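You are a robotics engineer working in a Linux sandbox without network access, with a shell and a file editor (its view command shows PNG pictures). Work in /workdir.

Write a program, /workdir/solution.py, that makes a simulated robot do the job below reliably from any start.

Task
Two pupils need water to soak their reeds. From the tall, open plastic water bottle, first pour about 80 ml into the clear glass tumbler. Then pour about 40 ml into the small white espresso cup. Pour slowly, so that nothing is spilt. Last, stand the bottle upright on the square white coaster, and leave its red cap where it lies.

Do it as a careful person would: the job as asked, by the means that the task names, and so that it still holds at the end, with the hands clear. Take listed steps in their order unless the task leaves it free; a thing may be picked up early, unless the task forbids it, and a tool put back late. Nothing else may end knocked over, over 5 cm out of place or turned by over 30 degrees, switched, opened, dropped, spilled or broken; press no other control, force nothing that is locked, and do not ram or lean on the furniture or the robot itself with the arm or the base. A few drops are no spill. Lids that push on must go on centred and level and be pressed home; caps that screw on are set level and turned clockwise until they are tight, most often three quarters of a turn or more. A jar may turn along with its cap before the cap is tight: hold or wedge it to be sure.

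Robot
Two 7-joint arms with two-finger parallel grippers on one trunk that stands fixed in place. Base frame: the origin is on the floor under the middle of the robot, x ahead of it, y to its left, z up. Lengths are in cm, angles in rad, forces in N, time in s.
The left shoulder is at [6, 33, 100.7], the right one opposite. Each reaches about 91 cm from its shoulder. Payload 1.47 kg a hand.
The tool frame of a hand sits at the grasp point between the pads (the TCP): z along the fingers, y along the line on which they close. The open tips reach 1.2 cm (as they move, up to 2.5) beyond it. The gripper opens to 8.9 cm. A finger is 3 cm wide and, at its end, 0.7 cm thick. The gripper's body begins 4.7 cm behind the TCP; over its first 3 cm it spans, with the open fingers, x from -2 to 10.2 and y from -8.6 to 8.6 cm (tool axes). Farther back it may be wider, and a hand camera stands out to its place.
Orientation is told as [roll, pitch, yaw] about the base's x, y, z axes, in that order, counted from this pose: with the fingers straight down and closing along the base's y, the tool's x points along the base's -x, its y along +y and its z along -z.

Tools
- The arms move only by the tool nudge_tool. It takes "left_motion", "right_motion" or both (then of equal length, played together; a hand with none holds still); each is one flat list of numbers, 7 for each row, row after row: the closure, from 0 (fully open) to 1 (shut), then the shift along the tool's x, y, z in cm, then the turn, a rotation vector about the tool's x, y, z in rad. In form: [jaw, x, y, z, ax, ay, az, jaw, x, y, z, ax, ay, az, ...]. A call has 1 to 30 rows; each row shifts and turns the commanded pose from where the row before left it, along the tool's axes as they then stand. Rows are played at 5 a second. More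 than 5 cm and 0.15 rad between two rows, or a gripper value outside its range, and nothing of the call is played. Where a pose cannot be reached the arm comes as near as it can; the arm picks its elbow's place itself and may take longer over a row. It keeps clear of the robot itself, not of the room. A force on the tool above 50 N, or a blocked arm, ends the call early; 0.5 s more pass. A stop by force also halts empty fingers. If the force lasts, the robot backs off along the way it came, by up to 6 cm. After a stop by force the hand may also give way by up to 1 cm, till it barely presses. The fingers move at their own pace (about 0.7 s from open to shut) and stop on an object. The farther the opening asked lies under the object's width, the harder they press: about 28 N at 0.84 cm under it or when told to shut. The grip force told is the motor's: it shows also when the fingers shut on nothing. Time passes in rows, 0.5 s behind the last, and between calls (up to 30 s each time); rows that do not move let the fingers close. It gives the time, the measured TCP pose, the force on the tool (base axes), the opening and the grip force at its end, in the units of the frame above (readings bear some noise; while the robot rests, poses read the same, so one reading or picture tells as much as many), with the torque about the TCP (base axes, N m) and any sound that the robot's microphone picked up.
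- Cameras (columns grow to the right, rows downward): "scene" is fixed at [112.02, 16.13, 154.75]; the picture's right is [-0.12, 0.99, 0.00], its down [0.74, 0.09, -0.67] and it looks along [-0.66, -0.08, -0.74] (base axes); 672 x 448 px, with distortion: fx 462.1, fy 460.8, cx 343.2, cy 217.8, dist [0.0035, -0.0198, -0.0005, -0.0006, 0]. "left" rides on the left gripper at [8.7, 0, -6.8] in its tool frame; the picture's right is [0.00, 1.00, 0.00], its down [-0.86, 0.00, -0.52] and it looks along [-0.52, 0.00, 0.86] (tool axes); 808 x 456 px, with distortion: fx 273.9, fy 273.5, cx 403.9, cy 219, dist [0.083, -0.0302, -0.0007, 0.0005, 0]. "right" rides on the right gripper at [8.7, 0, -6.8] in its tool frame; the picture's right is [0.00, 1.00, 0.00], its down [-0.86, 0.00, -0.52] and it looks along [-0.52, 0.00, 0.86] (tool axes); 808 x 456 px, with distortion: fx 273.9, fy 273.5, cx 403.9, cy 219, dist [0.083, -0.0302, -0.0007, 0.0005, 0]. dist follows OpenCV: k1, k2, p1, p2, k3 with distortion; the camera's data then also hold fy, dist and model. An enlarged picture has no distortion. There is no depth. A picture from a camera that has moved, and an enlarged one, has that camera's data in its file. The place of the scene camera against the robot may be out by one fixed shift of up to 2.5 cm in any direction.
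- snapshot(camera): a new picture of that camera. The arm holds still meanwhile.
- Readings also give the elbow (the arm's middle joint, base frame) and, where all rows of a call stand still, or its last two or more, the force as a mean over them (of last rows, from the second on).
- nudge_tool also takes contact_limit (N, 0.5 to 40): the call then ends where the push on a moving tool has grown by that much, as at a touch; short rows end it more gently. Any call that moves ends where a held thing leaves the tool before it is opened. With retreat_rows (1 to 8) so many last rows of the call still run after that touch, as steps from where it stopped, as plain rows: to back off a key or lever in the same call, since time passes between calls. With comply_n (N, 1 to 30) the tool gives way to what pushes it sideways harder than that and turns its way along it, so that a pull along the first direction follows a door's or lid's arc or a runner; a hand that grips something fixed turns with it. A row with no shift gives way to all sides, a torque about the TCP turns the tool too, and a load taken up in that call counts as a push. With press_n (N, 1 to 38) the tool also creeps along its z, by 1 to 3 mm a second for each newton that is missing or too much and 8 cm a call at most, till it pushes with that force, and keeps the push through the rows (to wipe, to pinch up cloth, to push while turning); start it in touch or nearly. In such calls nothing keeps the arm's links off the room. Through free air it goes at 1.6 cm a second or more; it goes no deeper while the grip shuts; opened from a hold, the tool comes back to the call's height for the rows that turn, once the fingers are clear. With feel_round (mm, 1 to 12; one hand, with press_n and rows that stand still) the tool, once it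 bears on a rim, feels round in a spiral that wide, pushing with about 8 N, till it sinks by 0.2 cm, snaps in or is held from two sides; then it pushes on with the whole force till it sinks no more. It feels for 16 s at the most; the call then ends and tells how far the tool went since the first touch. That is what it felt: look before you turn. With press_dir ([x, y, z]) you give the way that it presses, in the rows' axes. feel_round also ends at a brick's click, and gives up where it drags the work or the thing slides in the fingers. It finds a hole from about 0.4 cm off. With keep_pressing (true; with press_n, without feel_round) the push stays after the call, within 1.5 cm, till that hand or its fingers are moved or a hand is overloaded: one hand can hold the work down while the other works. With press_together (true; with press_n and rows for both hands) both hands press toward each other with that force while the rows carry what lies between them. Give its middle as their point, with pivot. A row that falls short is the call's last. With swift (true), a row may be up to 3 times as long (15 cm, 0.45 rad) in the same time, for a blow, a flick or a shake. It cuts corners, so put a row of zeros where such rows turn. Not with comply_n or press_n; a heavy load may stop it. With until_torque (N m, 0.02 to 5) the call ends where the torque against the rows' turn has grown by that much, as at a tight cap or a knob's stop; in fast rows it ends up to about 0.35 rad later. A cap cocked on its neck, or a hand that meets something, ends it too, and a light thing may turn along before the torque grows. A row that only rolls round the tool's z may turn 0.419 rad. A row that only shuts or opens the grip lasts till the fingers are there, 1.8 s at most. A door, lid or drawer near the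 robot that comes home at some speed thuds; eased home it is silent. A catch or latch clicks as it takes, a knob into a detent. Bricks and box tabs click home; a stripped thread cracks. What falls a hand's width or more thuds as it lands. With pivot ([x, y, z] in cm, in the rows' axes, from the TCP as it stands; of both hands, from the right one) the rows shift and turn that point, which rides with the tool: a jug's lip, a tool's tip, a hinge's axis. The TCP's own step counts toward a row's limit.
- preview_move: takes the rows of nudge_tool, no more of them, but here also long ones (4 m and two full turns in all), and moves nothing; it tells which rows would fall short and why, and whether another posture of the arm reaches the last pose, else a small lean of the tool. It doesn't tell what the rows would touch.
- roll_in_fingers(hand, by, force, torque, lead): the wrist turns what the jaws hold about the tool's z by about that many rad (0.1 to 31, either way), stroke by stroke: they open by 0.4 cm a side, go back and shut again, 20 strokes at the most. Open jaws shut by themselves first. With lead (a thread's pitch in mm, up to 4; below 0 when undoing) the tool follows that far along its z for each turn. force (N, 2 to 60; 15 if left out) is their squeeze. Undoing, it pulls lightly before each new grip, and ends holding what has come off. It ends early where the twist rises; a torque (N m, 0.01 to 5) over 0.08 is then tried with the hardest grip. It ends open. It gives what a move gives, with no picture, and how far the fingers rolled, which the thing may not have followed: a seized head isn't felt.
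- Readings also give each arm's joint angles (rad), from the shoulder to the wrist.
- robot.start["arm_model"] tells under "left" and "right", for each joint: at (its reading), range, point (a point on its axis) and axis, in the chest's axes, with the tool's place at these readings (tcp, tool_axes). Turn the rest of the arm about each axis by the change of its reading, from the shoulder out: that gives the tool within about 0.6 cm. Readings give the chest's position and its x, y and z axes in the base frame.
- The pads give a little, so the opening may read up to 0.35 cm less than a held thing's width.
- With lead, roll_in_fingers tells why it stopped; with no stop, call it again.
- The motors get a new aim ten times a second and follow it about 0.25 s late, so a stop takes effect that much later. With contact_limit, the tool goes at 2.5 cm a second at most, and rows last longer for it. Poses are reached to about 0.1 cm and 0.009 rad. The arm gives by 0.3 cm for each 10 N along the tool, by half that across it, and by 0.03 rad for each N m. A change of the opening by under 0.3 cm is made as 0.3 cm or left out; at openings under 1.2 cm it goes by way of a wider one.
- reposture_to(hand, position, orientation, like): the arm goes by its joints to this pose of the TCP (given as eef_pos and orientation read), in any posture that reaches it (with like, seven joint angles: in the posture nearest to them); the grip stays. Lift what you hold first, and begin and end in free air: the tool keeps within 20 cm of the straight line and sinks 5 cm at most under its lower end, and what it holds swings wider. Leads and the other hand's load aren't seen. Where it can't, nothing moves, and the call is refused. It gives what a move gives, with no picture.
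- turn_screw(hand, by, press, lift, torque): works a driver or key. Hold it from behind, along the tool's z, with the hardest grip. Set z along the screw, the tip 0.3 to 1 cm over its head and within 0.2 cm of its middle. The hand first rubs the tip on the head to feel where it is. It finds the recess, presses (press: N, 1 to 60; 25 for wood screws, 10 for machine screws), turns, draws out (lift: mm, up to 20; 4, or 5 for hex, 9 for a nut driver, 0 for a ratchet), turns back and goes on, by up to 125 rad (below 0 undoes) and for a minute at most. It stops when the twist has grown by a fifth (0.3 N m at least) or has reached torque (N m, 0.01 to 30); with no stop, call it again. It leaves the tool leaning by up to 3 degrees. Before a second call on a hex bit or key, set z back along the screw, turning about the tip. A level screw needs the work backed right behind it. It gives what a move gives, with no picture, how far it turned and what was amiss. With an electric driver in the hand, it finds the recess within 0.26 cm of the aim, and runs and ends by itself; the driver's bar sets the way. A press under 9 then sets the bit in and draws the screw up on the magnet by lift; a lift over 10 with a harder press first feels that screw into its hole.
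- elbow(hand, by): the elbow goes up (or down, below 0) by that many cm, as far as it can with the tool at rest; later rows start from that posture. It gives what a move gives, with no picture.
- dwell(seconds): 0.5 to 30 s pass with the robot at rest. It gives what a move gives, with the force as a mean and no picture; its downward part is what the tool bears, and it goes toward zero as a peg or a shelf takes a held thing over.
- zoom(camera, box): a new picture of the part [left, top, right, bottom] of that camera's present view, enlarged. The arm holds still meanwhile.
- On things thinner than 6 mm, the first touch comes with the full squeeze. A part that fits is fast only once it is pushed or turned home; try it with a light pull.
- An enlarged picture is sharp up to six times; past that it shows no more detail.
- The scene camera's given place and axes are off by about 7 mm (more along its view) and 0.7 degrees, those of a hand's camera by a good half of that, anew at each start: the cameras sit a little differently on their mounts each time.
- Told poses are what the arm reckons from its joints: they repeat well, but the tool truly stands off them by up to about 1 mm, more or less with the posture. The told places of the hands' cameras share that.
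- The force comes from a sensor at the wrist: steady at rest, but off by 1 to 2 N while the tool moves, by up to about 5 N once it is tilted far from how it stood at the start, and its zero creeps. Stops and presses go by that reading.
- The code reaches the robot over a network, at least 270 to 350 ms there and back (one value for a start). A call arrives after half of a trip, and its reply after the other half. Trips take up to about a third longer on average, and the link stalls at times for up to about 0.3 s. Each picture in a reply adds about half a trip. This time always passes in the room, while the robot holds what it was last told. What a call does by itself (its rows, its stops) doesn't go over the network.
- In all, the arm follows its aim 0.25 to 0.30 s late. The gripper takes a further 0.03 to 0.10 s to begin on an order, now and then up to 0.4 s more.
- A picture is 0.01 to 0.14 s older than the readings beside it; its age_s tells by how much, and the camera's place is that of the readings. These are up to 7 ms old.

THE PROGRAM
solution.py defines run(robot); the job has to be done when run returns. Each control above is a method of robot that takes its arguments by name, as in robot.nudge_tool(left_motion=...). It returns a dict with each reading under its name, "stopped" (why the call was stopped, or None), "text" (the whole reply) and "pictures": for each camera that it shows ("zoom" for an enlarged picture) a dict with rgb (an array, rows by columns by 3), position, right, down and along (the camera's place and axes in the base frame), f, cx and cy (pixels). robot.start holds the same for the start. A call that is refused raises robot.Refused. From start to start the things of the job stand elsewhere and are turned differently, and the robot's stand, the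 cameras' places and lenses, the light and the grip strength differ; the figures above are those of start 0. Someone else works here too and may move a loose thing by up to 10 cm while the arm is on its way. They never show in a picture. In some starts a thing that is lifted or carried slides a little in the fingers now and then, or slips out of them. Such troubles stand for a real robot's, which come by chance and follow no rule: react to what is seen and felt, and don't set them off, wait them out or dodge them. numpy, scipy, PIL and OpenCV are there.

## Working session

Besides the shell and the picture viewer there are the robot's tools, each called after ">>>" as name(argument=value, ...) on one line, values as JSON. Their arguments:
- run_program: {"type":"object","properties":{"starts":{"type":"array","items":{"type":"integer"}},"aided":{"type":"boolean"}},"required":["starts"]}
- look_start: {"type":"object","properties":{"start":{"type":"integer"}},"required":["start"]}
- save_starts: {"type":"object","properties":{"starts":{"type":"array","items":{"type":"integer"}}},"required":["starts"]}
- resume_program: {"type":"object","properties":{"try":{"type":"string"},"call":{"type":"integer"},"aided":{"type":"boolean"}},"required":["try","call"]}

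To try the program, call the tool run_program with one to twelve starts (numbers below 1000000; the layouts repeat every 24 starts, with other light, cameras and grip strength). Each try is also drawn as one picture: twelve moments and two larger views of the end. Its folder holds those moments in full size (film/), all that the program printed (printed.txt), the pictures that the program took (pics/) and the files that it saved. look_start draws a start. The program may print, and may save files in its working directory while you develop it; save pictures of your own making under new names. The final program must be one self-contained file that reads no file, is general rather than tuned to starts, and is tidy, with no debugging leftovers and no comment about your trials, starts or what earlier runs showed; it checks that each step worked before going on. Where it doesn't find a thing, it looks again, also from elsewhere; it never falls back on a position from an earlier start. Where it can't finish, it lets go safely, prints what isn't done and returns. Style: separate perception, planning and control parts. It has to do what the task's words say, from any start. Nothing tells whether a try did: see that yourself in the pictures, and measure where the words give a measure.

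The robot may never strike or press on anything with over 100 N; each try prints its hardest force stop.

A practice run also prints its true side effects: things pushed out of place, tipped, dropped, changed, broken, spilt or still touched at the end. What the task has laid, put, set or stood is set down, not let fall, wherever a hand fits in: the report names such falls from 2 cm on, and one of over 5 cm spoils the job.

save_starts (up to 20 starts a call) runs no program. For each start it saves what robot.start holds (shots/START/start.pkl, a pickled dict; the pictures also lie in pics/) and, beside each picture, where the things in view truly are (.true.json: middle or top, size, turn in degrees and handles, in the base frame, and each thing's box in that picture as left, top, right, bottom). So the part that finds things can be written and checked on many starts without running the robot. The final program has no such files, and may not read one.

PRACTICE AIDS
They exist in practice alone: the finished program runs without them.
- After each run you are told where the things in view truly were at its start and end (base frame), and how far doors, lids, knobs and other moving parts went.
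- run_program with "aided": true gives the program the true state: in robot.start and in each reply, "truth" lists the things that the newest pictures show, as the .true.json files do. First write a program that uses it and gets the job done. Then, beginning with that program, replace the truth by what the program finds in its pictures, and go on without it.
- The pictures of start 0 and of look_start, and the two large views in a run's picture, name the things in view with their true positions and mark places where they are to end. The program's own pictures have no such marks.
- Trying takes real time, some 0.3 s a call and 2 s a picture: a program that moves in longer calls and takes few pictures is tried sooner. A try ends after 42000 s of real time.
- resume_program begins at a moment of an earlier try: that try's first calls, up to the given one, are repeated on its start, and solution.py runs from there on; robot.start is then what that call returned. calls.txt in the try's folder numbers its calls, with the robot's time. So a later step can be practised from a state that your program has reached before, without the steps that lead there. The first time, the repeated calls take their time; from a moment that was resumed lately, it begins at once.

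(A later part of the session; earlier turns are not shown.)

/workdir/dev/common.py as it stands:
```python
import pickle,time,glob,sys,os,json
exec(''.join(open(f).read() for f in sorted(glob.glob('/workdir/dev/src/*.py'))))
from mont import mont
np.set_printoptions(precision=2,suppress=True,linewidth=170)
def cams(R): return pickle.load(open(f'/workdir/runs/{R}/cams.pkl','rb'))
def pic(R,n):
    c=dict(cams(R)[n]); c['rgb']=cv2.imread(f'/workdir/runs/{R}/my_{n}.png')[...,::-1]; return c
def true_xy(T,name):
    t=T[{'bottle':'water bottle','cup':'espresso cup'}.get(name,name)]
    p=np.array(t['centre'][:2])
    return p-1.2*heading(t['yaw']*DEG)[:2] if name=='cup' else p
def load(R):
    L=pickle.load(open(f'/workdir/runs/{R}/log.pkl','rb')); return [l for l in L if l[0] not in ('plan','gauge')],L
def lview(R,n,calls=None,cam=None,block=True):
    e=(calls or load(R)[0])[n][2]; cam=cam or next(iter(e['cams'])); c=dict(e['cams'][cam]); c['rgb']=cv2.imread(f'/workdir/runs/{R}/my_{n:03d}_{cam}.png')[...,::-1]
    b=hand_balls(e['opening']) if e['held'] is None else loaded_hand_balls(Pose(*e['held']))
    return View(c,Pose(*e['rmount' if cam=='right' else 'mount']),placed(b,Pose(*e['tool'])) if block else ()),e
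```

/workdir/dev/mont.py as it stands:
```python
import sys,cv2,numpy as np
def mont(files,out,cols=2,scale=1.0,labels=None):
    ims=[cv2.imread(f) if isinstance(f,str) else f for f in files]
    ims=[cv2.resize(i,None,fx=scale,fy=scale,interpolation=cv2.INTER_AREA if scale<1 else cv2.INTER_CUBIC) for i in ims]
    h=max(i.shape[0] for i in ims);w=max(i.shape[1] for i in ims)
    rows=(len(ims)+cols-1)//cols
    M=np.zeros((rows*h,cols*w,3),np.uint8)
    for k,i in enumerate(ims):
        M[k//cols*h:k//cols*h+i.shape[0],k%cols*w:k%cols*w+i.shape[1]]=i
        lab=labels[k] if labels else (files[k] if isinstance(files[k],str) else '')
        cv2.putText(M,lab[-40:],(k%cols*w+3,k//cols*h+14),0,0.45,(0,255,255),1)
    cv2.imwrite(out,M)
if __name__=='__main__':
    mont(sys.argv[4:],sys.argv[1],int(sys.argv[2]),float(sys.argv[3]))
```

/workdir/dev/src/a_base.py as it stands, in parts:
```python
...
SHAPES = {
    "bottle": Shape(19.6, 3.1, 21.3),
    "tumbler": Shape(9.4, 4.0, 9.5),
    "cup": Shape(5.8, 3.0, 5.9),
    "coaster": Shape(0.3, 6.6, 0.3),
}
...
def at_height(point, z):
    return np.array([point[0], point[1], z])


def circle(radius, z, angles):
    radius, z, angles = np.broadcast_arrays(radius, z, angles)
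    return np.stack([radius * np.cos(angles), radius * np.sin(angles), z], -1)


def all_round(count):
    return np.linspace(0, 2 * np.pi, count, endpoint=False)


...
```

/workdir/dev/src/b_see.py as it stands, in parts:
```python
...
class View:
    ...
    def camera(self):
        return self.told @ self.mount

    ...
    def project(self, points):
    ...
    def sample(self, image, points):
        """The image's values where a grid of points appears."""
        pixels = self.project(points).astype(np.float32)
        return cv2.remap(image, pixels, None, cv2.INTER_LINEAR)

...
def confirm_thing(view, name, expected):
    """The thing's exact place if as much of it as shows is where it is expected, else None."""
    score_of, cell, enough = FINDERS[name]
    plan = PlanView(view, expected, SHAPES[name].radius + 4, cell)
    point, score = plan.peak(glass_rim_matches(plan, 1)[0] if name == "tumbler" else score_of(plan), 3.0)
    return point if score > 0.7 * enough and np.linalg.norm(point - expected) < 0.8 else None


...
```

```bash
cd /workdir/dev && python mont.py m1.png 3 0.7 ../runs/008_start4/my_{087_left,090_zoom,104_left,107_zoom,158_zoom,161_zoom,164_zoom,117_left,160_left}.png; sed -n 30,45p ../runs/008_start4/calls.txt | cut -c1-200; python - <<'EOF'
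from common import *
c,L=load('008_start4')
for n in (35,37,38): print(n,c[n][2]['text'][:420], c[n][2]['text'][-250:])
EOF
```

```text
30 80.5 s nudge_tool
31 81.8 s nudge_tool
32 83.0 s nudge_tool
33 84.2 s nudge_tool
34 84.5 s snapshot
35 89.9 s nudge_tool
36 90.2 s snapshot
37 92.7 s nudge_tool
38 93.9 s nudge_tool
39 95.1 s nudge_tool
40 96.4 s nudge_tool
41 99.4 s nudge_tool
42 101.3 s nudge_tool
43 102.7 s nudge_tool
44 106.3 s nudge_tool
45 106.6 s snapshot
35 time_s: 89.9
left_eef_pos: [69.71, 1.91, 88.02]
left_orientation: [0.004, 1.309, 2.548]
left_contact_force: [-0.2, 0.0, -2.1]
left_wrist_torque: [0.01, 0.02, 0.02]
left_opening: 5.51
left_gripper_force: 11.8
left_joint angles: [-0.209, 1.044, 0.792, 1.941, -0.122, -0.841, -0.644]
left_elbow: [33.41, 35.0, 112.2]
right_eef_pos: [35.99, -35.96, 119.95]
right_orientation: [-0.002, 0.002, 0.435]
right_contact_force: [0.2  [1.278, -0.812, -0.654, 1.77, -0.511, 2.016, -3.019]
right_elbow: [3.7, -51.51, 123.9]
left joints allow a turn about the tool's z of: [5.061, -5.411]
chest position: [0.0, 0.0, 100.69]
chest axes: [[1.0, 0.0, 0.0], [0.0, 1.0, 0.0], [0.0, 0.0, 1.0]]
37 time_s: 92.7
left_eef_pos: [69.77, 1.95, 97.32]
left_orientation: [0.002, 1.309, 2.546]
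left_contact_force: [-0.4, 0.1, 0.3]
left_wrist_torque: [0.02, 0.01, 0.03]
left_opening: 5.04
left_gripper_force: 0.0
left_joint angles: [-0.271, 0.801, 0.874, 2.007, 0.007, -0.709, -0.611]
left_elbow: [29.61, 35.41, 118.71]
right_eef_pos: [35.99, -35.95, 119.95]
right_orientation: [-0.002, 0.002, 0.435]
right_contact_force: [0.0, ow a turn about the tool's z of: [5.411, -5.585]
chest position: [0.0, 0.0, 100.69]
chest axes: [[1.0, 0.0, 0.0], [0.0, 1.0, 0.0], [0.0, 0.0, 1.0]]
stopped in row 7 (left hand): the held thing left the tool; the commanded pose is now the measured one
38 time_s: 93.9
left_eef_pos: [69.76, 1.93, 97.34]
left_orientation: [0.004, 1.311, 2.548]
left_contact_force: [-0.4, 0.1, 0.4]
left_mean force: [-0.43, 0.1, 0.39]
left_wrist_torque: [0.03, 0.03, 0.02]
left_opening: 5.83
left_gripper_force: 0.0
left_joint angles: [-0.271, 0.801, 0.874, 2.007, 0.007, -0.709, -0.611]
left_elbow: [29.61, 35.41, 118.71]
right_eef_pos: [35.99, -35.96, 119.95]
right_orientation: [-0.002, 0.00  [1.278, -0.812, -0.654, 1.77, -0.511, 2.016, -3.019]
right_elbow: [3.7, -51.51, 123.9]
left joints allow a turn about the tool's z of: [5.411, -5.585]
chest position: [0.0, 0.0, 100.69]
chest axes: [[1.0, 0.0, 0.0], [0.0, 1.0, 0.0], [0.0, 0.0, 1.0]]
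```

View /workdir/dev/m1.png

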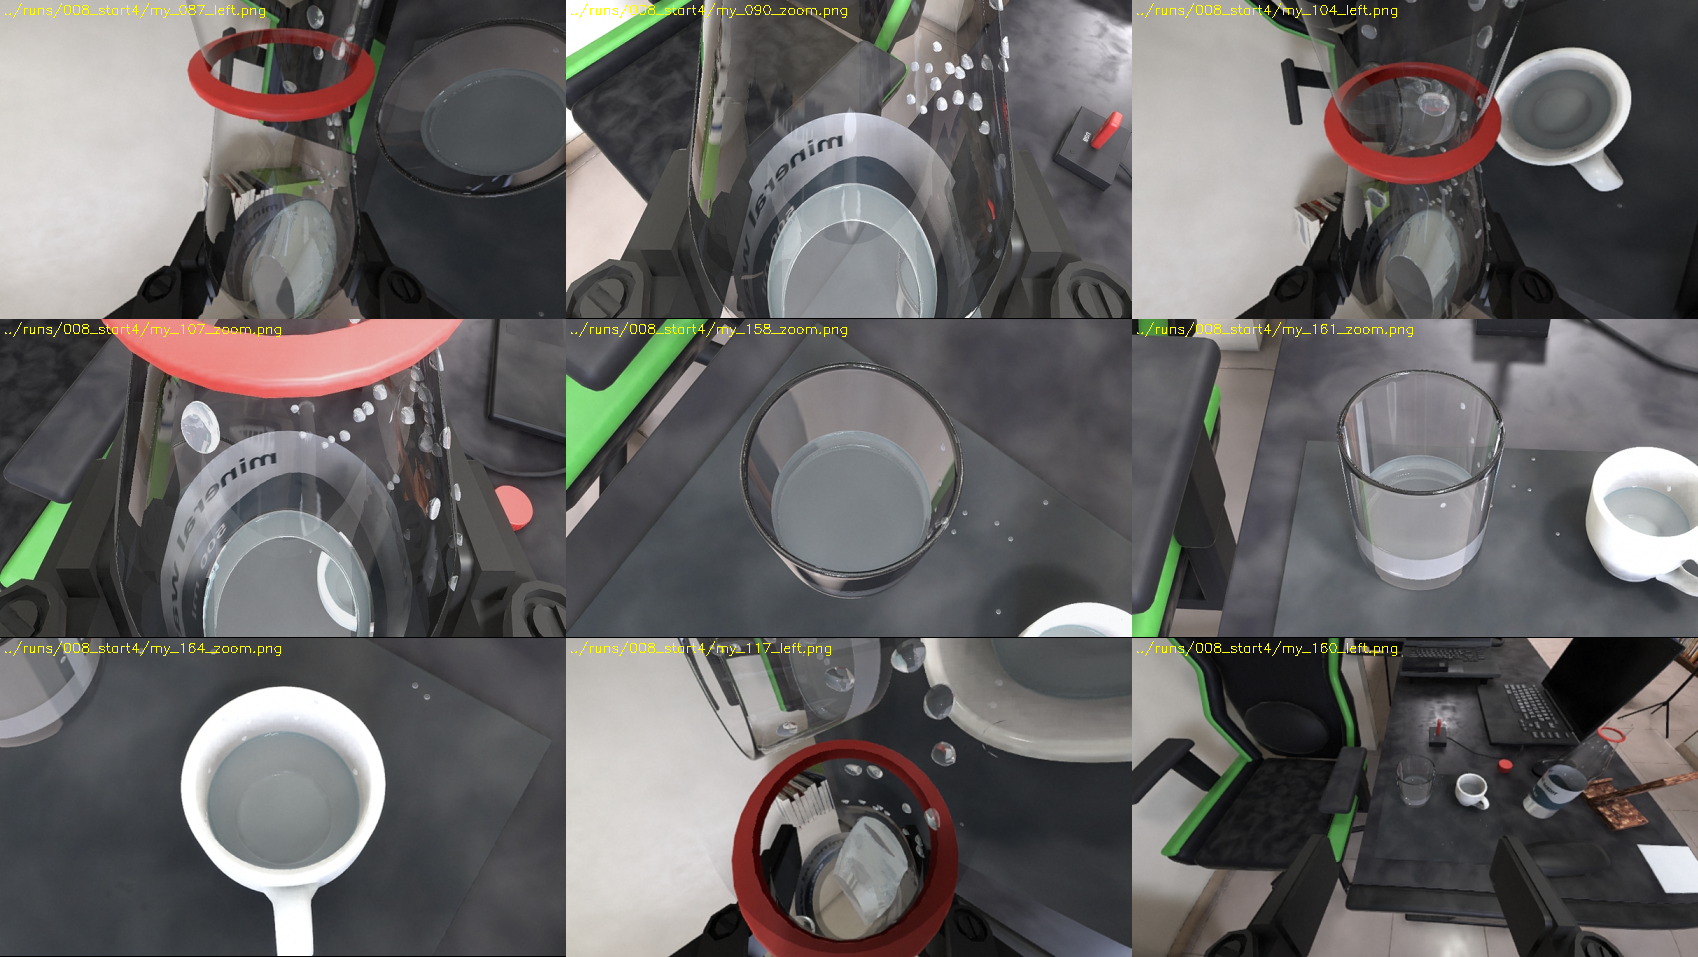

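```bash
cd /workdir/dev && cat > vess.py <<'EOF'
from common import *
def rz_map(v,name,xy,z0):
    """edge strength for circles (r,z) on the vessel axis, seen through its mouth"""
    top=z0+SHAPES[name].top; P=at_height(xy,z0+SHAPES[name].mark); P=confirm_thing(v,name,P) if confirm_thing(v,name,P) is not None else P
    rin={'cup':2.5,'tumbler':3.6}[name]
    rs=np.arange(1.0,rin+0.15,0.01); zs=np.arange(0.3,SHAPES[name].top-1,0.02); A=all_round(120)
    img=np.log(cv2.GaussianBlur(v.rgb,(0,0),0.8)+20); out=[]; eye=v.camera.p
    for z in zs:
        pts=at_height(P,z0+z)+circle(rs[:,None],0,A)
        s=v.sample(img,pts); g=np.linalg.norm(ndimage.gaussian_filter1d(s,1.5,axis=0,order=1),axis=-1)/0.01
        hit=pts+(eye-pts)*((top-z0-z)/(eye[2]-z0-z))
        vis=(np.linalg.norm(hit[...,:2]-P[:2],axis=-1)<rin)&(v.sample(v.clear,pts)>0.99)
        out.append((g/(g+1.5)*vis).sum(1)/np.maximum(vis.sum(1),50))
    return rs,zs,np.array(out),P
def peaks(rs,zs,M,n=3):
    idx=np.argwhere(M==ndimage.maximum_filter(M,(21,15))); idx=sorted(idx,key=lambda i:-M[tuple(i)])[:n]
    return [(round(rs[j],2),round(zs[i],2),round(float(M[i,j]),2)) for i,j in idx]
if __name__=='__main__':
  ims=[];lab=[]
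  for R,n,name in (('008_start4',79,'tumbler'),('008_start4',81,'tumbler'),('008_start4',87,'tumbler'),('008_start4',158,'tumbler'),('008_start4',98,'cup'),('008_start4',104,'cup'),('008_start4',164,'cup'),('007_start4',80,'cup'),('007_start4',74,'tumbler')):
    v,e=lview(R,n); rs,zs,M,P=rz_map(v,name,true_xy(e['true'],name),75.06); pk=peaks(rs,zs,M); print(R,n,name,np.array(pk).tolist())
    im=v.rgb.astype(np.uint8)[...,::-1].copy()
    for (r,z,_),c in zip(pk,((0,0,255),(0,255,0),(255,0,0))):
        for p in v.project(at_height(P,75.06+z)+circle(r,0,all_round(40))): cv2.circle(im,tuple(np.int32(p.round())),1,c,-1)
    c=np.int32(v.project(at_height(P,79))); x=np.clip(c[0]-230,0,max(0,im.shape[1]-460)); ims.append(im[:,x:x+460]); lab.append(f'{R} {n}')
  mont(ims,'m1.png',3,1.2,lab)
EOF
python vess.py
```

```text
008_start4 79 tumbler [[3.2, 2.32, 0.5], [3.33, 1.8, 0.47], [3.42, 0.4, 0.4]]
008_start4 81 tumbler [[3.37, 1.54, 0.57], [3.36, 0.96, 0.54], [3.39, 0.3, 0.53]]
008_start4 87 tumbler [[3.35, 3.78, 0.56], [3.43, 1.82, 0.46], [3.43, 1.02, 0.4]]
008_start4 158 tumbler [[3.38, 3.88, 0.69], [3.19, 2.6, 0.46], [3.58, 1.08, 0.42]]
008_start4 98 cup [[2.49, 3.16, 0.71], [2.45, 4.8, 0.56], [1.63, 0.4, 0.46]]
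008_start4 104 cup [[2.5, 3.32, 0.74], [2.47, 4.62, 0.59], [1.65, 0.96, 0.31]]
008_start4 164 cup [[2.45, 3.72, 0.74], [2.44, 4.7, 0.55], [2.14, 4.76, 0.36]]
007_start4 80 cup [[2.54, 4.32, 0.51], [2.44, 4.9, 0.51], [1.57, 1.08, 0.5]]
007_start4 74 tumbler [[3.22, 1.98, 0.7], [3.36, 1.5, 0.69], [3.4, 0.3, 0.58]]
```

View /workdir/dev/m1.png

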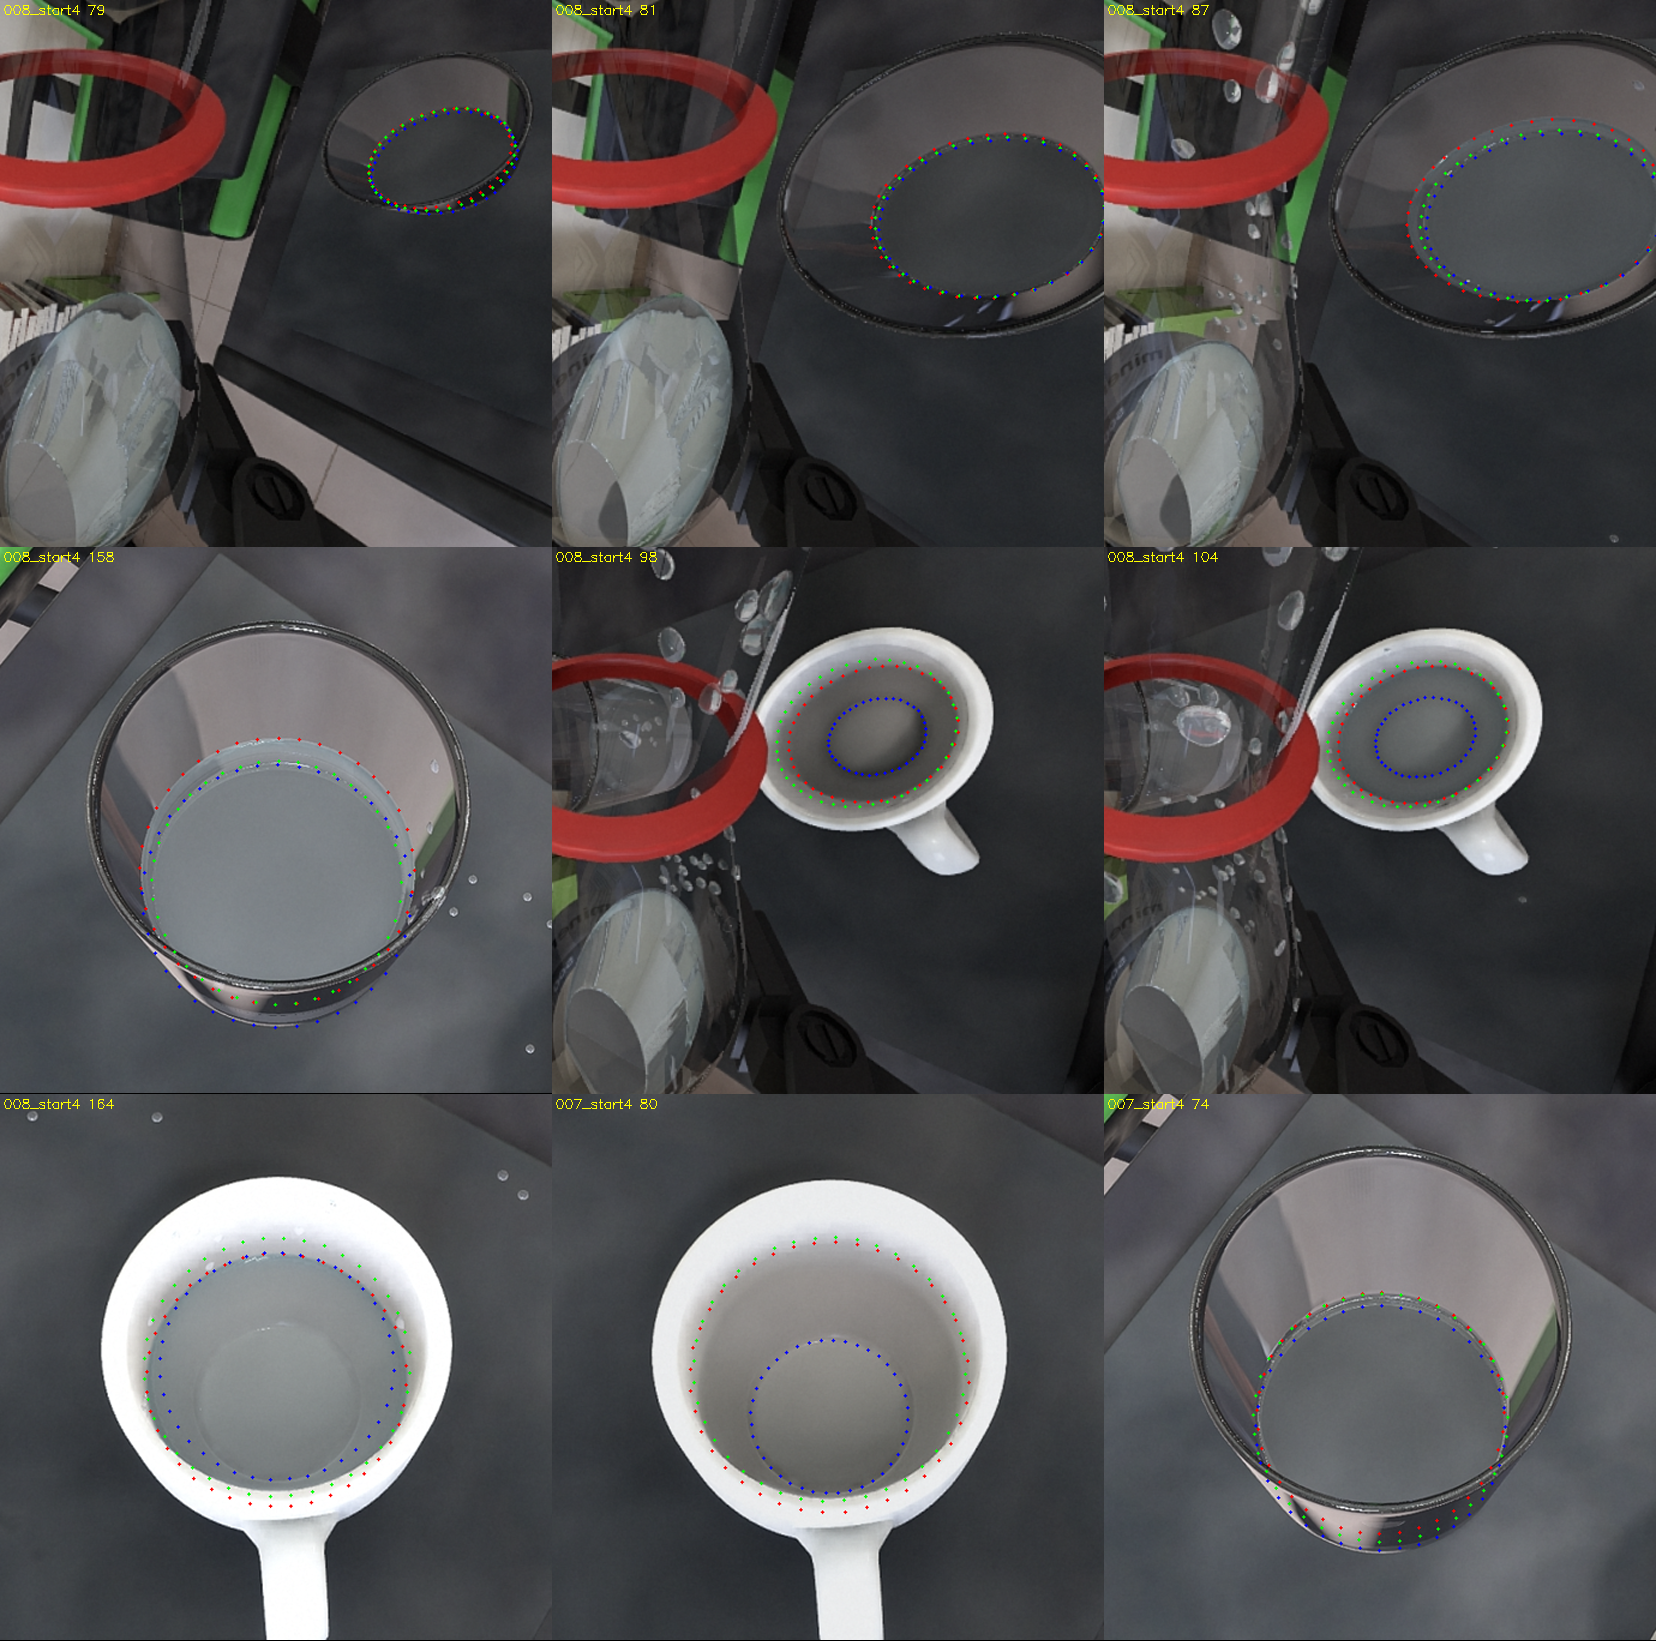

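```bash
cd /workdir; ls; ls dev dev/src; wc -l dev/src/*; cat dev/build.sh
```

```text
dev
pics
runs
shots
solution.py
start0
dev:
build.sh
common.py
dry.py
gather.py
lib0.py
logwrap.py
m1.png
m2.png
mont.py
mounts.pkl
p1.py
p2.py
p3.py
src
t1.py
t10.py
t11.py
t12.py
t13.py
t14.py
t15.py
t16.py
t17.py
t18.py
t2.py
t3.py
t4.py
t5.py
t6.py
t7.py
t8.py
t9.py
truth.py
verify.py
vess.py

dev/src:
a_base.py
b_see.py
b_see2.py
c_plan.py
d_flow.py
e_hand.py
f_job.py
  147 dev/src/a_base.py
  275 dev/src/b_see.py
   88 dev/src/b_see2.py
  298 dev/src/c_plan.py
   71 dev/src/d_flow.py
   88 dev/src/e_hand.py
  373 dev/src/f_job.py
 1340 total
#!/bin/bash
cd /workdir/dev; cat src/*.py "$@" > ../solution.py; python -m py_compile ../solution.py && wc -l ../solution.py; rm -rf ../__pycache__
```

```bash
cd /workdir/dev/src; cat a_base.py b_see.py
```

```text
"""Pour 80 ml into the tumbler and 40 ml into the espresso cup, then stand the bottle on the coaster.

The left hand holds the bottle from the side and its camera does most of the seeing; the right
hand stands aside and only looks. Amounts are dosed with a model of the flow over the bottle's
lip and checked on the water level in the bottle. Units: cm, ml, rad, s, N.
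"""
from contextlib import suppress
from dataclasses import dataclass, field, replace
from typing import NamedTuple

import cv2
import numpy as np
from scipy import ndimage
from scipy.optimize import least_squares
from scipy.spatial.transform import Rotation

# ======================================================================================
# The job and the sizes of its things
# ======================================================================================

SERVINGS = (("tumbler", 80.0), ("cup", 40.0))


class Shape(NamedTuple):
    mark: float     # height over the desk of the outline that the thing is found by
    radius: float   # of the room that the thing takes up
    top: float


SHAPES = {
    "bottle": Shape(19.6, 3.1, 21.3),
    "tumbler": Shape(9.4, 4.0, 9.5),
    "cup": Shape(5.8, 3.0, 5.9),
    "coaster": Shape(0.3, 6.6, 0.3),
}
CUP_HANDLE_REACH, CUP_HANDLE_TOP = 5.4, 5.6
COASTER_SIDES = (8.5, 10.0)
LOW_CLUTTER = 3.8       # flat things up to this height may lie anywhere on the desk

BORE, BODY_RADIUS, MOUTH_RADIUS, RING_RADIUS = 3.0, 3.05, 1.35, 1.65
BOTTLE_HEIGHTS = (0.1, 0.7, 13.5, 14.5, 15.5, 19.0, 21.3)
BOTTLE_BORES = (2.6, BORE, BORE, 2.85, 2.55, 1.28, 1.28)    # inner radius at those heights
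RING_HEIGHT, MOUTH_HEIGHT = SHAPES["bottle"].mark, SHAPES["bottle"].top
LABEL_TOP = 10.65


class Failure(Exception):
    """A step did not work and cannot be put right."""


# ======================================================================================
# Geometry
# ======================================================================================

UP = np.array([0.0, 0.0, 1.0])
FINGERS_DOWN = np.diag([-1.0, 1.0, -1.0])
DEG = np.pi / 180


def unit(v):
    return v / np.linalg.norm(v, axis=-1, keepdims=True)


def turn(vector):
    return cv2.Rodrigues(np.asarray(vector, float))[0]


def turn_vector(matrix):
    return cv2.Rodrigues(matrix)[0].ravel()


def righting(axis):
    """The shortest turn that sets an axis upright."""
    return turn(np.cross(axis, UP) / np.sinc(np.arccos(min(axis[2], 1.0)) / np.pi))


def heading(azimuth):
    return np.array([np.cos(azimuth), np.sin(azimuth), 0.0])


def azimuth_of(v):
    return np.arctan2(v[1], v[0])


def at_height(point, z):
    return np.array([point[0], point[1], z])


def circle(radius, z, angles):
    radius, z, angles = np.broadcast_arrays(radius, z, angles)
    return np.stack([radius * np.cos(angles), radius * np.sin(angles), z], -1)


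def all_round(count):
    return np.linspace(0, 2 * np.pi, count, endpoint=False)


class Pose(NamedTuple):
    p: np.ndarray
    R: np.ndarray

    def __matmul__(self, other):
        return Pose(self.p + self.R @ other.p, self.R @ other.R)

    def inverse(self):
        return Pose(-self.R.T @ self.p, self.R.T)

    def apply(self, points):
        return self.p + points @ self.R.T

    def shifted(self, by):
        return Pose(self.p + by, self.R)

    def toward(self, other, share):
        return Pose(self.p + share * (other.p - self.p),
                    self.R @ turn(share * turn_vector(self.R.T @ other.R)))

    def steps_to(self, other, shift, angle):
        return max(np.linalg.norm(other.p - self.p) / shift,
                   np.linalg.norm(turn_vector(self.R.T @ other.R)) / angle)


CAMERA_ON_TOOL = Pose(np.array([8.7, 0.0, -6.8]), np.array([[0, -0.854, -0.52], [1, 0, 0], [0, -0.52, 0.854]]))
CAMERA_DIP = np.arccos(CAMERA_ON_TOOL.R[2, 2])


def pointing(azimuth, pitch):
    """Tool axes with the fingers along an azimuth, pitched down, and the camera on top."""
    z = heading(azimuth) * np.cos(pitch) - UP * np.sin(pitch)
    y = heading(azimuth - np.pi / 2)
    return np.column_stack([np.cross(y, z), y, z])


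@dataclass
class Desk:
    """What is known of the desk: its height, where the things stand, and other tall things."""
    z: float
    places: dict
    clutter: np.ndarray = field(default_factory=lambda: np.zeros((0, 4)))   # x, y, radius, top

    def point(self, name, height=0.0):
        return at_height(self.places[name], self.z + height)

    def mark(self, name):
        return self.point(name, SHAPES[name].mark)


# ======================================================================================
# Perception: pictures
# ======================================================================================

AS_TOLD = Pose(np.zeros(3), np.eye(3))


class View:
    """A picture with its camera. `mount` is the camera's true pose within its told one."""

    def __init__(self, picture, mount=AS_TOLD, blockers=()):
        self.rgb = picture["rgb"].astype(np.float32)
        axes = np.column_stack([picture["right"], picture["down"], picture["along"]])
        self.told = Pose(np.array(picture["position"], float), Rotation.from_matrix(axes).as_matrix())
        self.mount = mount
        self.focal = np.array([picture["f"], picture.get("fy", picture["f"])])
        self.centre = np.array([picture["cx"], picture["cy"]])
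        self.dist = np.array(picture.get("dist", np.zeros(5)), float)
        self.clear = np.ones(self.rgb.shape[:2], np.float32)
        self.cover(blockers)

    @property
    def camera(self):
        return self.told @ self.mount

    def cover(self, balls):
        """Mark the pixels that are hidden behind the balls."""
        height, width = self.clear.shape
        rays = self.rays(np.dstack(np.meshgrid(np.arange(2, width, 4), np.arange(2, height, 4))))
        hidden = np.zeros(rays.shape[:2], bool)
        for *centre, radius in balls:
            sight = centre - self.camera.p
            if sight @ sight > 3 * radius ** 2:
                hidden |= rays @ sight > np.sqrt(sight @ sight - (radius + 0.15) ** 2)
        self.clear *= 1 - cv2.resize(hidden.astype(np.float32), (width, height))

    def project(self, points):
        local = self.camera.inverse().apply(points)
        x, y = np.moveaxis(local[..., :2] / np.maximum(local[..., 2:], 1e-3), -1, 0)
        k1, k2, p1, p2, k3 = self.dist
        r2 = x * x + y * y
        gain = 1 + r2 * (k1 + r2 * (k2 + r2 * k3))
        bent = np.stack([x * gain + 2 * p1 * x * y + p2 * (r2 + 2 * x * x),
                         y * gain + 2 * p2 * x * y + p1 * (r2 + 2 * y * y)], -1)
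        return np.where(r2[..., None] < 3.2, bent * self.focal + self.centre, -1e4)

    def rays(self, pixels):
        pixels = np.asarray(pixels, float)
        bent = ((pixels - self.centre) / self.focal).reshape(-1, 1, 2)
        flat = cv2.undistortPoints(bent, np.eye(3), self.dist).reshape(pixels.shape)
        return unit(np.concatenate([flat, np.ones_like(flat[..., :1])], -1)) @ self.camera.R.T

    def sample(self, image, points):
        """The image's values where a grid of points appears."""
        pixels = self.project(points).astype(np.float32)
        return cv2.remap(image, pixels, None, cv2.INTER_LINEAR)

    def redness(self):
        r, g, b = np.moveaxis(self.rgb, -1, 0)
        return np.clip(((r - g - 1.5 * np.abs(g - b)) / (r + 15) - 0.2) / 0.2, 0, 1)

    def brightness(self):
        return self.rgb.mean(-1)


class PlanView:
    """A view redrawn from above, on a level plane round a point."""

    def __init__(self, view, middle, reach, cell):
        self.view, self.middle, self.cell = view, middle, cell
        ticks = np.arange(-reach, reach, cell)
        self.points = np.dstack([*np.meshgrid(ticks, ticks), np.zeros((len(ticks),) * 2)]) + middle
        self.pixels = view.project(self.points).astype(np.float32)
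        self.blur = max(0.5, 0.4 * cell * view.focal[0] / np.linalg.norm(middle - view.camera.p))
        self.seen = cv2.erode((self.draw(view.clear) > 0.99).astype(np.float32), np.ones((5, 5)))

    def draw(self, image):
        return cv2.remap(cv2.GaussianBlur(image, (0, 0), self.blur), self.pixels, None, cv2.INTER_LINEAR)

    def offsets(self, reach):
        """The cells round a place, as complex numbers."""
        ticks = np.arange(-int(reach / self.cell), int(reach / self.cell) + 1) * self.cell
        return ticks + 1j * ticks[:, None]

    def edges(self, faint):
        """The direction in which it gets brighter; of full length where the slope is over `faint`."""
        image = np.log(self.draw(self.view.brightness()) + 20)
        slope = (cv2.Scharr(image, -1, 1, 0) + 1j * cv2.Scharr(image, -1, 0, 1)) / (32 * self.cell)
        return slope / np.hypot(np.abs(slope), faint)

    def match(self, image, template):
        """For each place, the mean agreement of the image with the template's visible part."""
        def summed(a, b):
            return cv2.filter2D((a * self.seen).astype(np.float32), -1, b.astype(np.float32),
                                borderType=cv2.BORDER_CONSTANT)
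        total = summed(image.real, template.real)
        if np.iscomplexobj(template):
            total += summed(image.imag, template.imag)
        weight = np.abs(template)
        return total / np.maximum(summed(1.0, weight), 0.45 * weight.sum())

    def peak(self, score, reach):
        """Where the score is highest within reach of the middle, and its value."""
        score = score * (np.linalg.norm(self.points - self.middle, axis=-1) < reach)
        best = np.unravel_index(score.argmax(), score.shape)
        near = np.linalg.norm(self.points - self.points[best], axis=-1) < 0.6
        weights = np.maximum(score[near] - 0.8 * score[best], 1e-9)
        return np.average(self.points[near], axis=0, weights=weights), score[best]


# ======================================================================================
# Perception: the things on the desk
# ======================================================================================


def band(distance, width):
    return np.exp(-0.5 * (distance / width) ** 2)


def bottle_score(plan):
    """The red ring on the neck, unlike the cap, is hollow."""
    red, r = plan.draw(plan.view.redness()), np.abs(plan.offsets(2.8))
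    return (plan.match(red, band(r - 1.5, 0.1)) - plan.match(red, band(r, 0.7))
            - plan.match(red, band(r - 2.2, 0.25)))


def is_white(plan, template):
    """Near 1 where what lies under the template is far brighter than the darker part of the picture."""
    brightness = plan.view.brightness()
    dark, light = np.percentile(brightness, (25, 99))
    return plan.match(np.clip((plan.draw(brightness) - dark) / (0.5 * (light - dark)), 0, 1), template)


def glass_rim_matches(plan, sectors):
    """For each sector of the tumbler's rim, how well a thin line follows it round each place."""
    edges, spot = plan.edges(0.1), plan.offsets(4.5)
    lines = edges ** 2 - ndimage.gaussian_filter(edges, 0.25 / plan.cell) ** 2
    rim = band(np.abs(spot) - 3.87, 0.12) * np.exp(2j * np.angle(spot))
    sector = np.angle(spot) / (2 * np.pi) * sectors % sectors // 1
    return np.array([plan.match(lines, rim * (sector == k)) for k in range(sectors)])


def tumbler_score(plan):
    """A rim has to show in most of its sectors, and nothing white lies inside it."""
    weaker = np.sort(glass_rim_matches(plan, 12), axis=0)[2:7].mean(0)
    return weaker * np.sqrt(np.abs(1 - is_white(plan, band(np.abs(plan.offsets(4.5)), 2.0))))


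def cup_score(plan):
    spot = plan.offsets(3.4)
    r = np.abs(spot)
    rim_edges = (band(r - 2.58, 0.08) + band(r - 3.0, 0.08)) * np.exp(2j * np.angle(spot))
    return plan.match(plan.edges(0.3) ** 2, rim_edges) * is_white(plan, band(r - 2.8, 0.1))


def coaster_score(plan):
    edges, spot, best = plan.edges(0.5), plan.offsets(7.0), 0
    half_x, half_y = np.array(COASTER_SIDES) / 2
    for yaw in np.exp(1j * np.arange(0, 180, 3) * DEG):
        x, y = (spot / yaw).real, (spot / yaw).imag
        outward = (np.sign(x) * band(np.abs(x) - half_x, 0.2) * (np.abs(y) < half_y)
                   + 1j * np.sign(y) * band(np.abs(y) - half_y, 0.2) * (np.abs(x) < half_x))
        best = np.maximum(best, plan.match(edges, -outward * yaw))
    return best * is_white(plan, 1.0 * (np.abs(spot) < half_x))


FINDERS = {     # score, cell size, and the score from which on the thing counts as seen
    "bottle": (bottle_score, 0.1, 0.35),
    "tumbler": (tumbler_score, 0.1, 0.22),
    "cup": (cup_score, 0.1, 0.5),
    "coaster": (coaster_score, 0.2, 0.6),
}


def spot_thing(view, name, middle, reach):
    """The likeliest place of a thing's outline within reach of a point, and how sure it is (1: enough)."""
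    score_of, cell, enough = FINDERS[name]
    plan = PlanView(view, middle, reach + SHAPES[name].radius + 1, cell)
    point, score = plan.peak(score_of(plan), reach)
    return point, score / enough


def confirm_thing(view, name, expected):
    """The thing's exact place if as much of it as shows is where it is expected, else None."""
    score_of, cell, enough = FINDERS[name]
    plan = PlanView(view, expected, SHAPES[name].radius + 4, cell)
    point, score = plan.peak(glass_rim_matches(plan, 1)[0] if name == "tumbler" else score_of(plan), 3.0)
    return point if score > 0.7 * enough and np.linalg.norm(point - expected) < 0.8 else None


def share_in_view(view, name, point):
    return view.sample(view.clear, point + circle(SHAPES[name].radius, 0, all_round(36)[None])).mean()


def rough_desk_height(views, middle, reach):
    """From the height at which the views agree on the bottle's ring."""
    def agreement(z):
        plans = [PlanView(view, at_height(middle, z), reach, 0.25) for view in views]
        return sum(np.maximum(bottle_score(plan), 0) for plan in plans).max()
    lowest_camera = min(view.camera.p[2] for view in views)
    coarse = max(np.arange(lowest_camera - 40, lowest_camera - 8, 1.0), key=agreement)
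    return max(coarse + np.arange(-1, 1.1, 0.25), key=agreement) - RING_HEIGHT


class Sighting(NamedTuple):
    name: str
    told: Pose          # of the camera
    ray: np.ndarray     # in the camera's axes


def sighting(view, name, point):
    return Sighting(name, view.told, unit(view.camera.inverse().apply(point)))


def adjust(sightings, desk):
    """The camera's mount, the desk's height and the places that explain the sightings best."""
    names = sorted({s.name for s in sightings})

    def unpack(x):
        places = dict(desk.places, **dict(zip(names, x[7:].reshape(-1, 2))))
        return Pose(x[:3], turn(x[3:6] * DEG)), replace(desk, z=x[6], places=places)

    def misses(x):
        mount, guess = unpack(x)
        off_ray = [np.cross(s.ray, (s.told @ mount).inverse().apply(guess.mark(s.name)))
                   for s in sightings]
        return np.r_[np.ravel(off_ray) / 0.06, x[:6] / 0.5]

    start = np.r_[np.zeros(6), desk.z, np.ravel([desk.places[n] for n in names])]
    return unpack(least_squares(misses, start, loss="soft_l1").x)


def agreed_place(views, name, middle, reach):
    """The place at which at least two views show the thing, or None."""
    def backing(point):
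        return np.sort([spot_thing(view, name, point, 2.0)[1] for view in views])
    spots = [spot_thing(view, name, middle, reach)[0] for view in views]
    sureness, point = max(((backing(p), p) for p in spots), key=lambda option: option[0].sum())
    return point[:2] if sureness[-2] >= 1 else None


def settle(views, desk):
    """Refine a rough desk together with the mount of the camera that took the views."""
    for reach in (2.5, 1.0):
        sightings = []
        for view in views:
            for name in desk.places:
                point, sureness = spot_thing(view, name, desk.mark(name), reach)
                if sureness >= 1:
                    sightings.append(sighting(view, name, point))
        mount, desk = adjust(sightings, desk)
        for view in views:
            view.mount = mount
    return mount, desk


def tall_clutter(views, desk, middle, reach):
    """Columns that hold whatever stands out from the grey desk by its colour in all the views."""
    cell = 0.6
    ticks, heights = np.arange(-reach, reach, cell), desk.z + np.arange(LOW_CLUTTER, RING_HEIGHT - 1, cell)
    spots = np.dstack(np.meshgrid(ticks, ticks)).reshape(-1, 2) + middle[:2]
    spots = spots[np.linalg.norm(spots - desk.places["bottle"], axis=1) > BODY_RADIUS + 1]
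    voxels = np.dstack(np.broadcast_arrays(spots[:, :1], spots[:, 1:], heights))
    coloured = plain = 0
    for view in views:
        rgb = cv2.GaussianBlur(view.rgb, (0, 0), 1.2)
        rgb *= np.median(rgb.mean(-1, keepdims=True) / (rgb + 1), axis=(0, 1))
        vivid = (np.ptp(rgb, axis=-1) / (rgb.max(-1) + 20) > 0.22).astype(np.float32)
        vivid = view.sample(cv2.morphologyEx(vivid, cv2.MORPH_CLOSE, np.ones((7, 7))), voxels) > 0.2
        seen = view.sample(view.clear, voxels) > 0.99
        coloured, plain = coloured + (seen & vivid), plain + (seen & ~vivid)
    tops = np.where((coloured >= 3) & (plain == 0), heights, 0).max(1)
    return np.column_stack([spots, np.full(len(spots), cell / 2), tops + cell / 2])[tops > 0]
```

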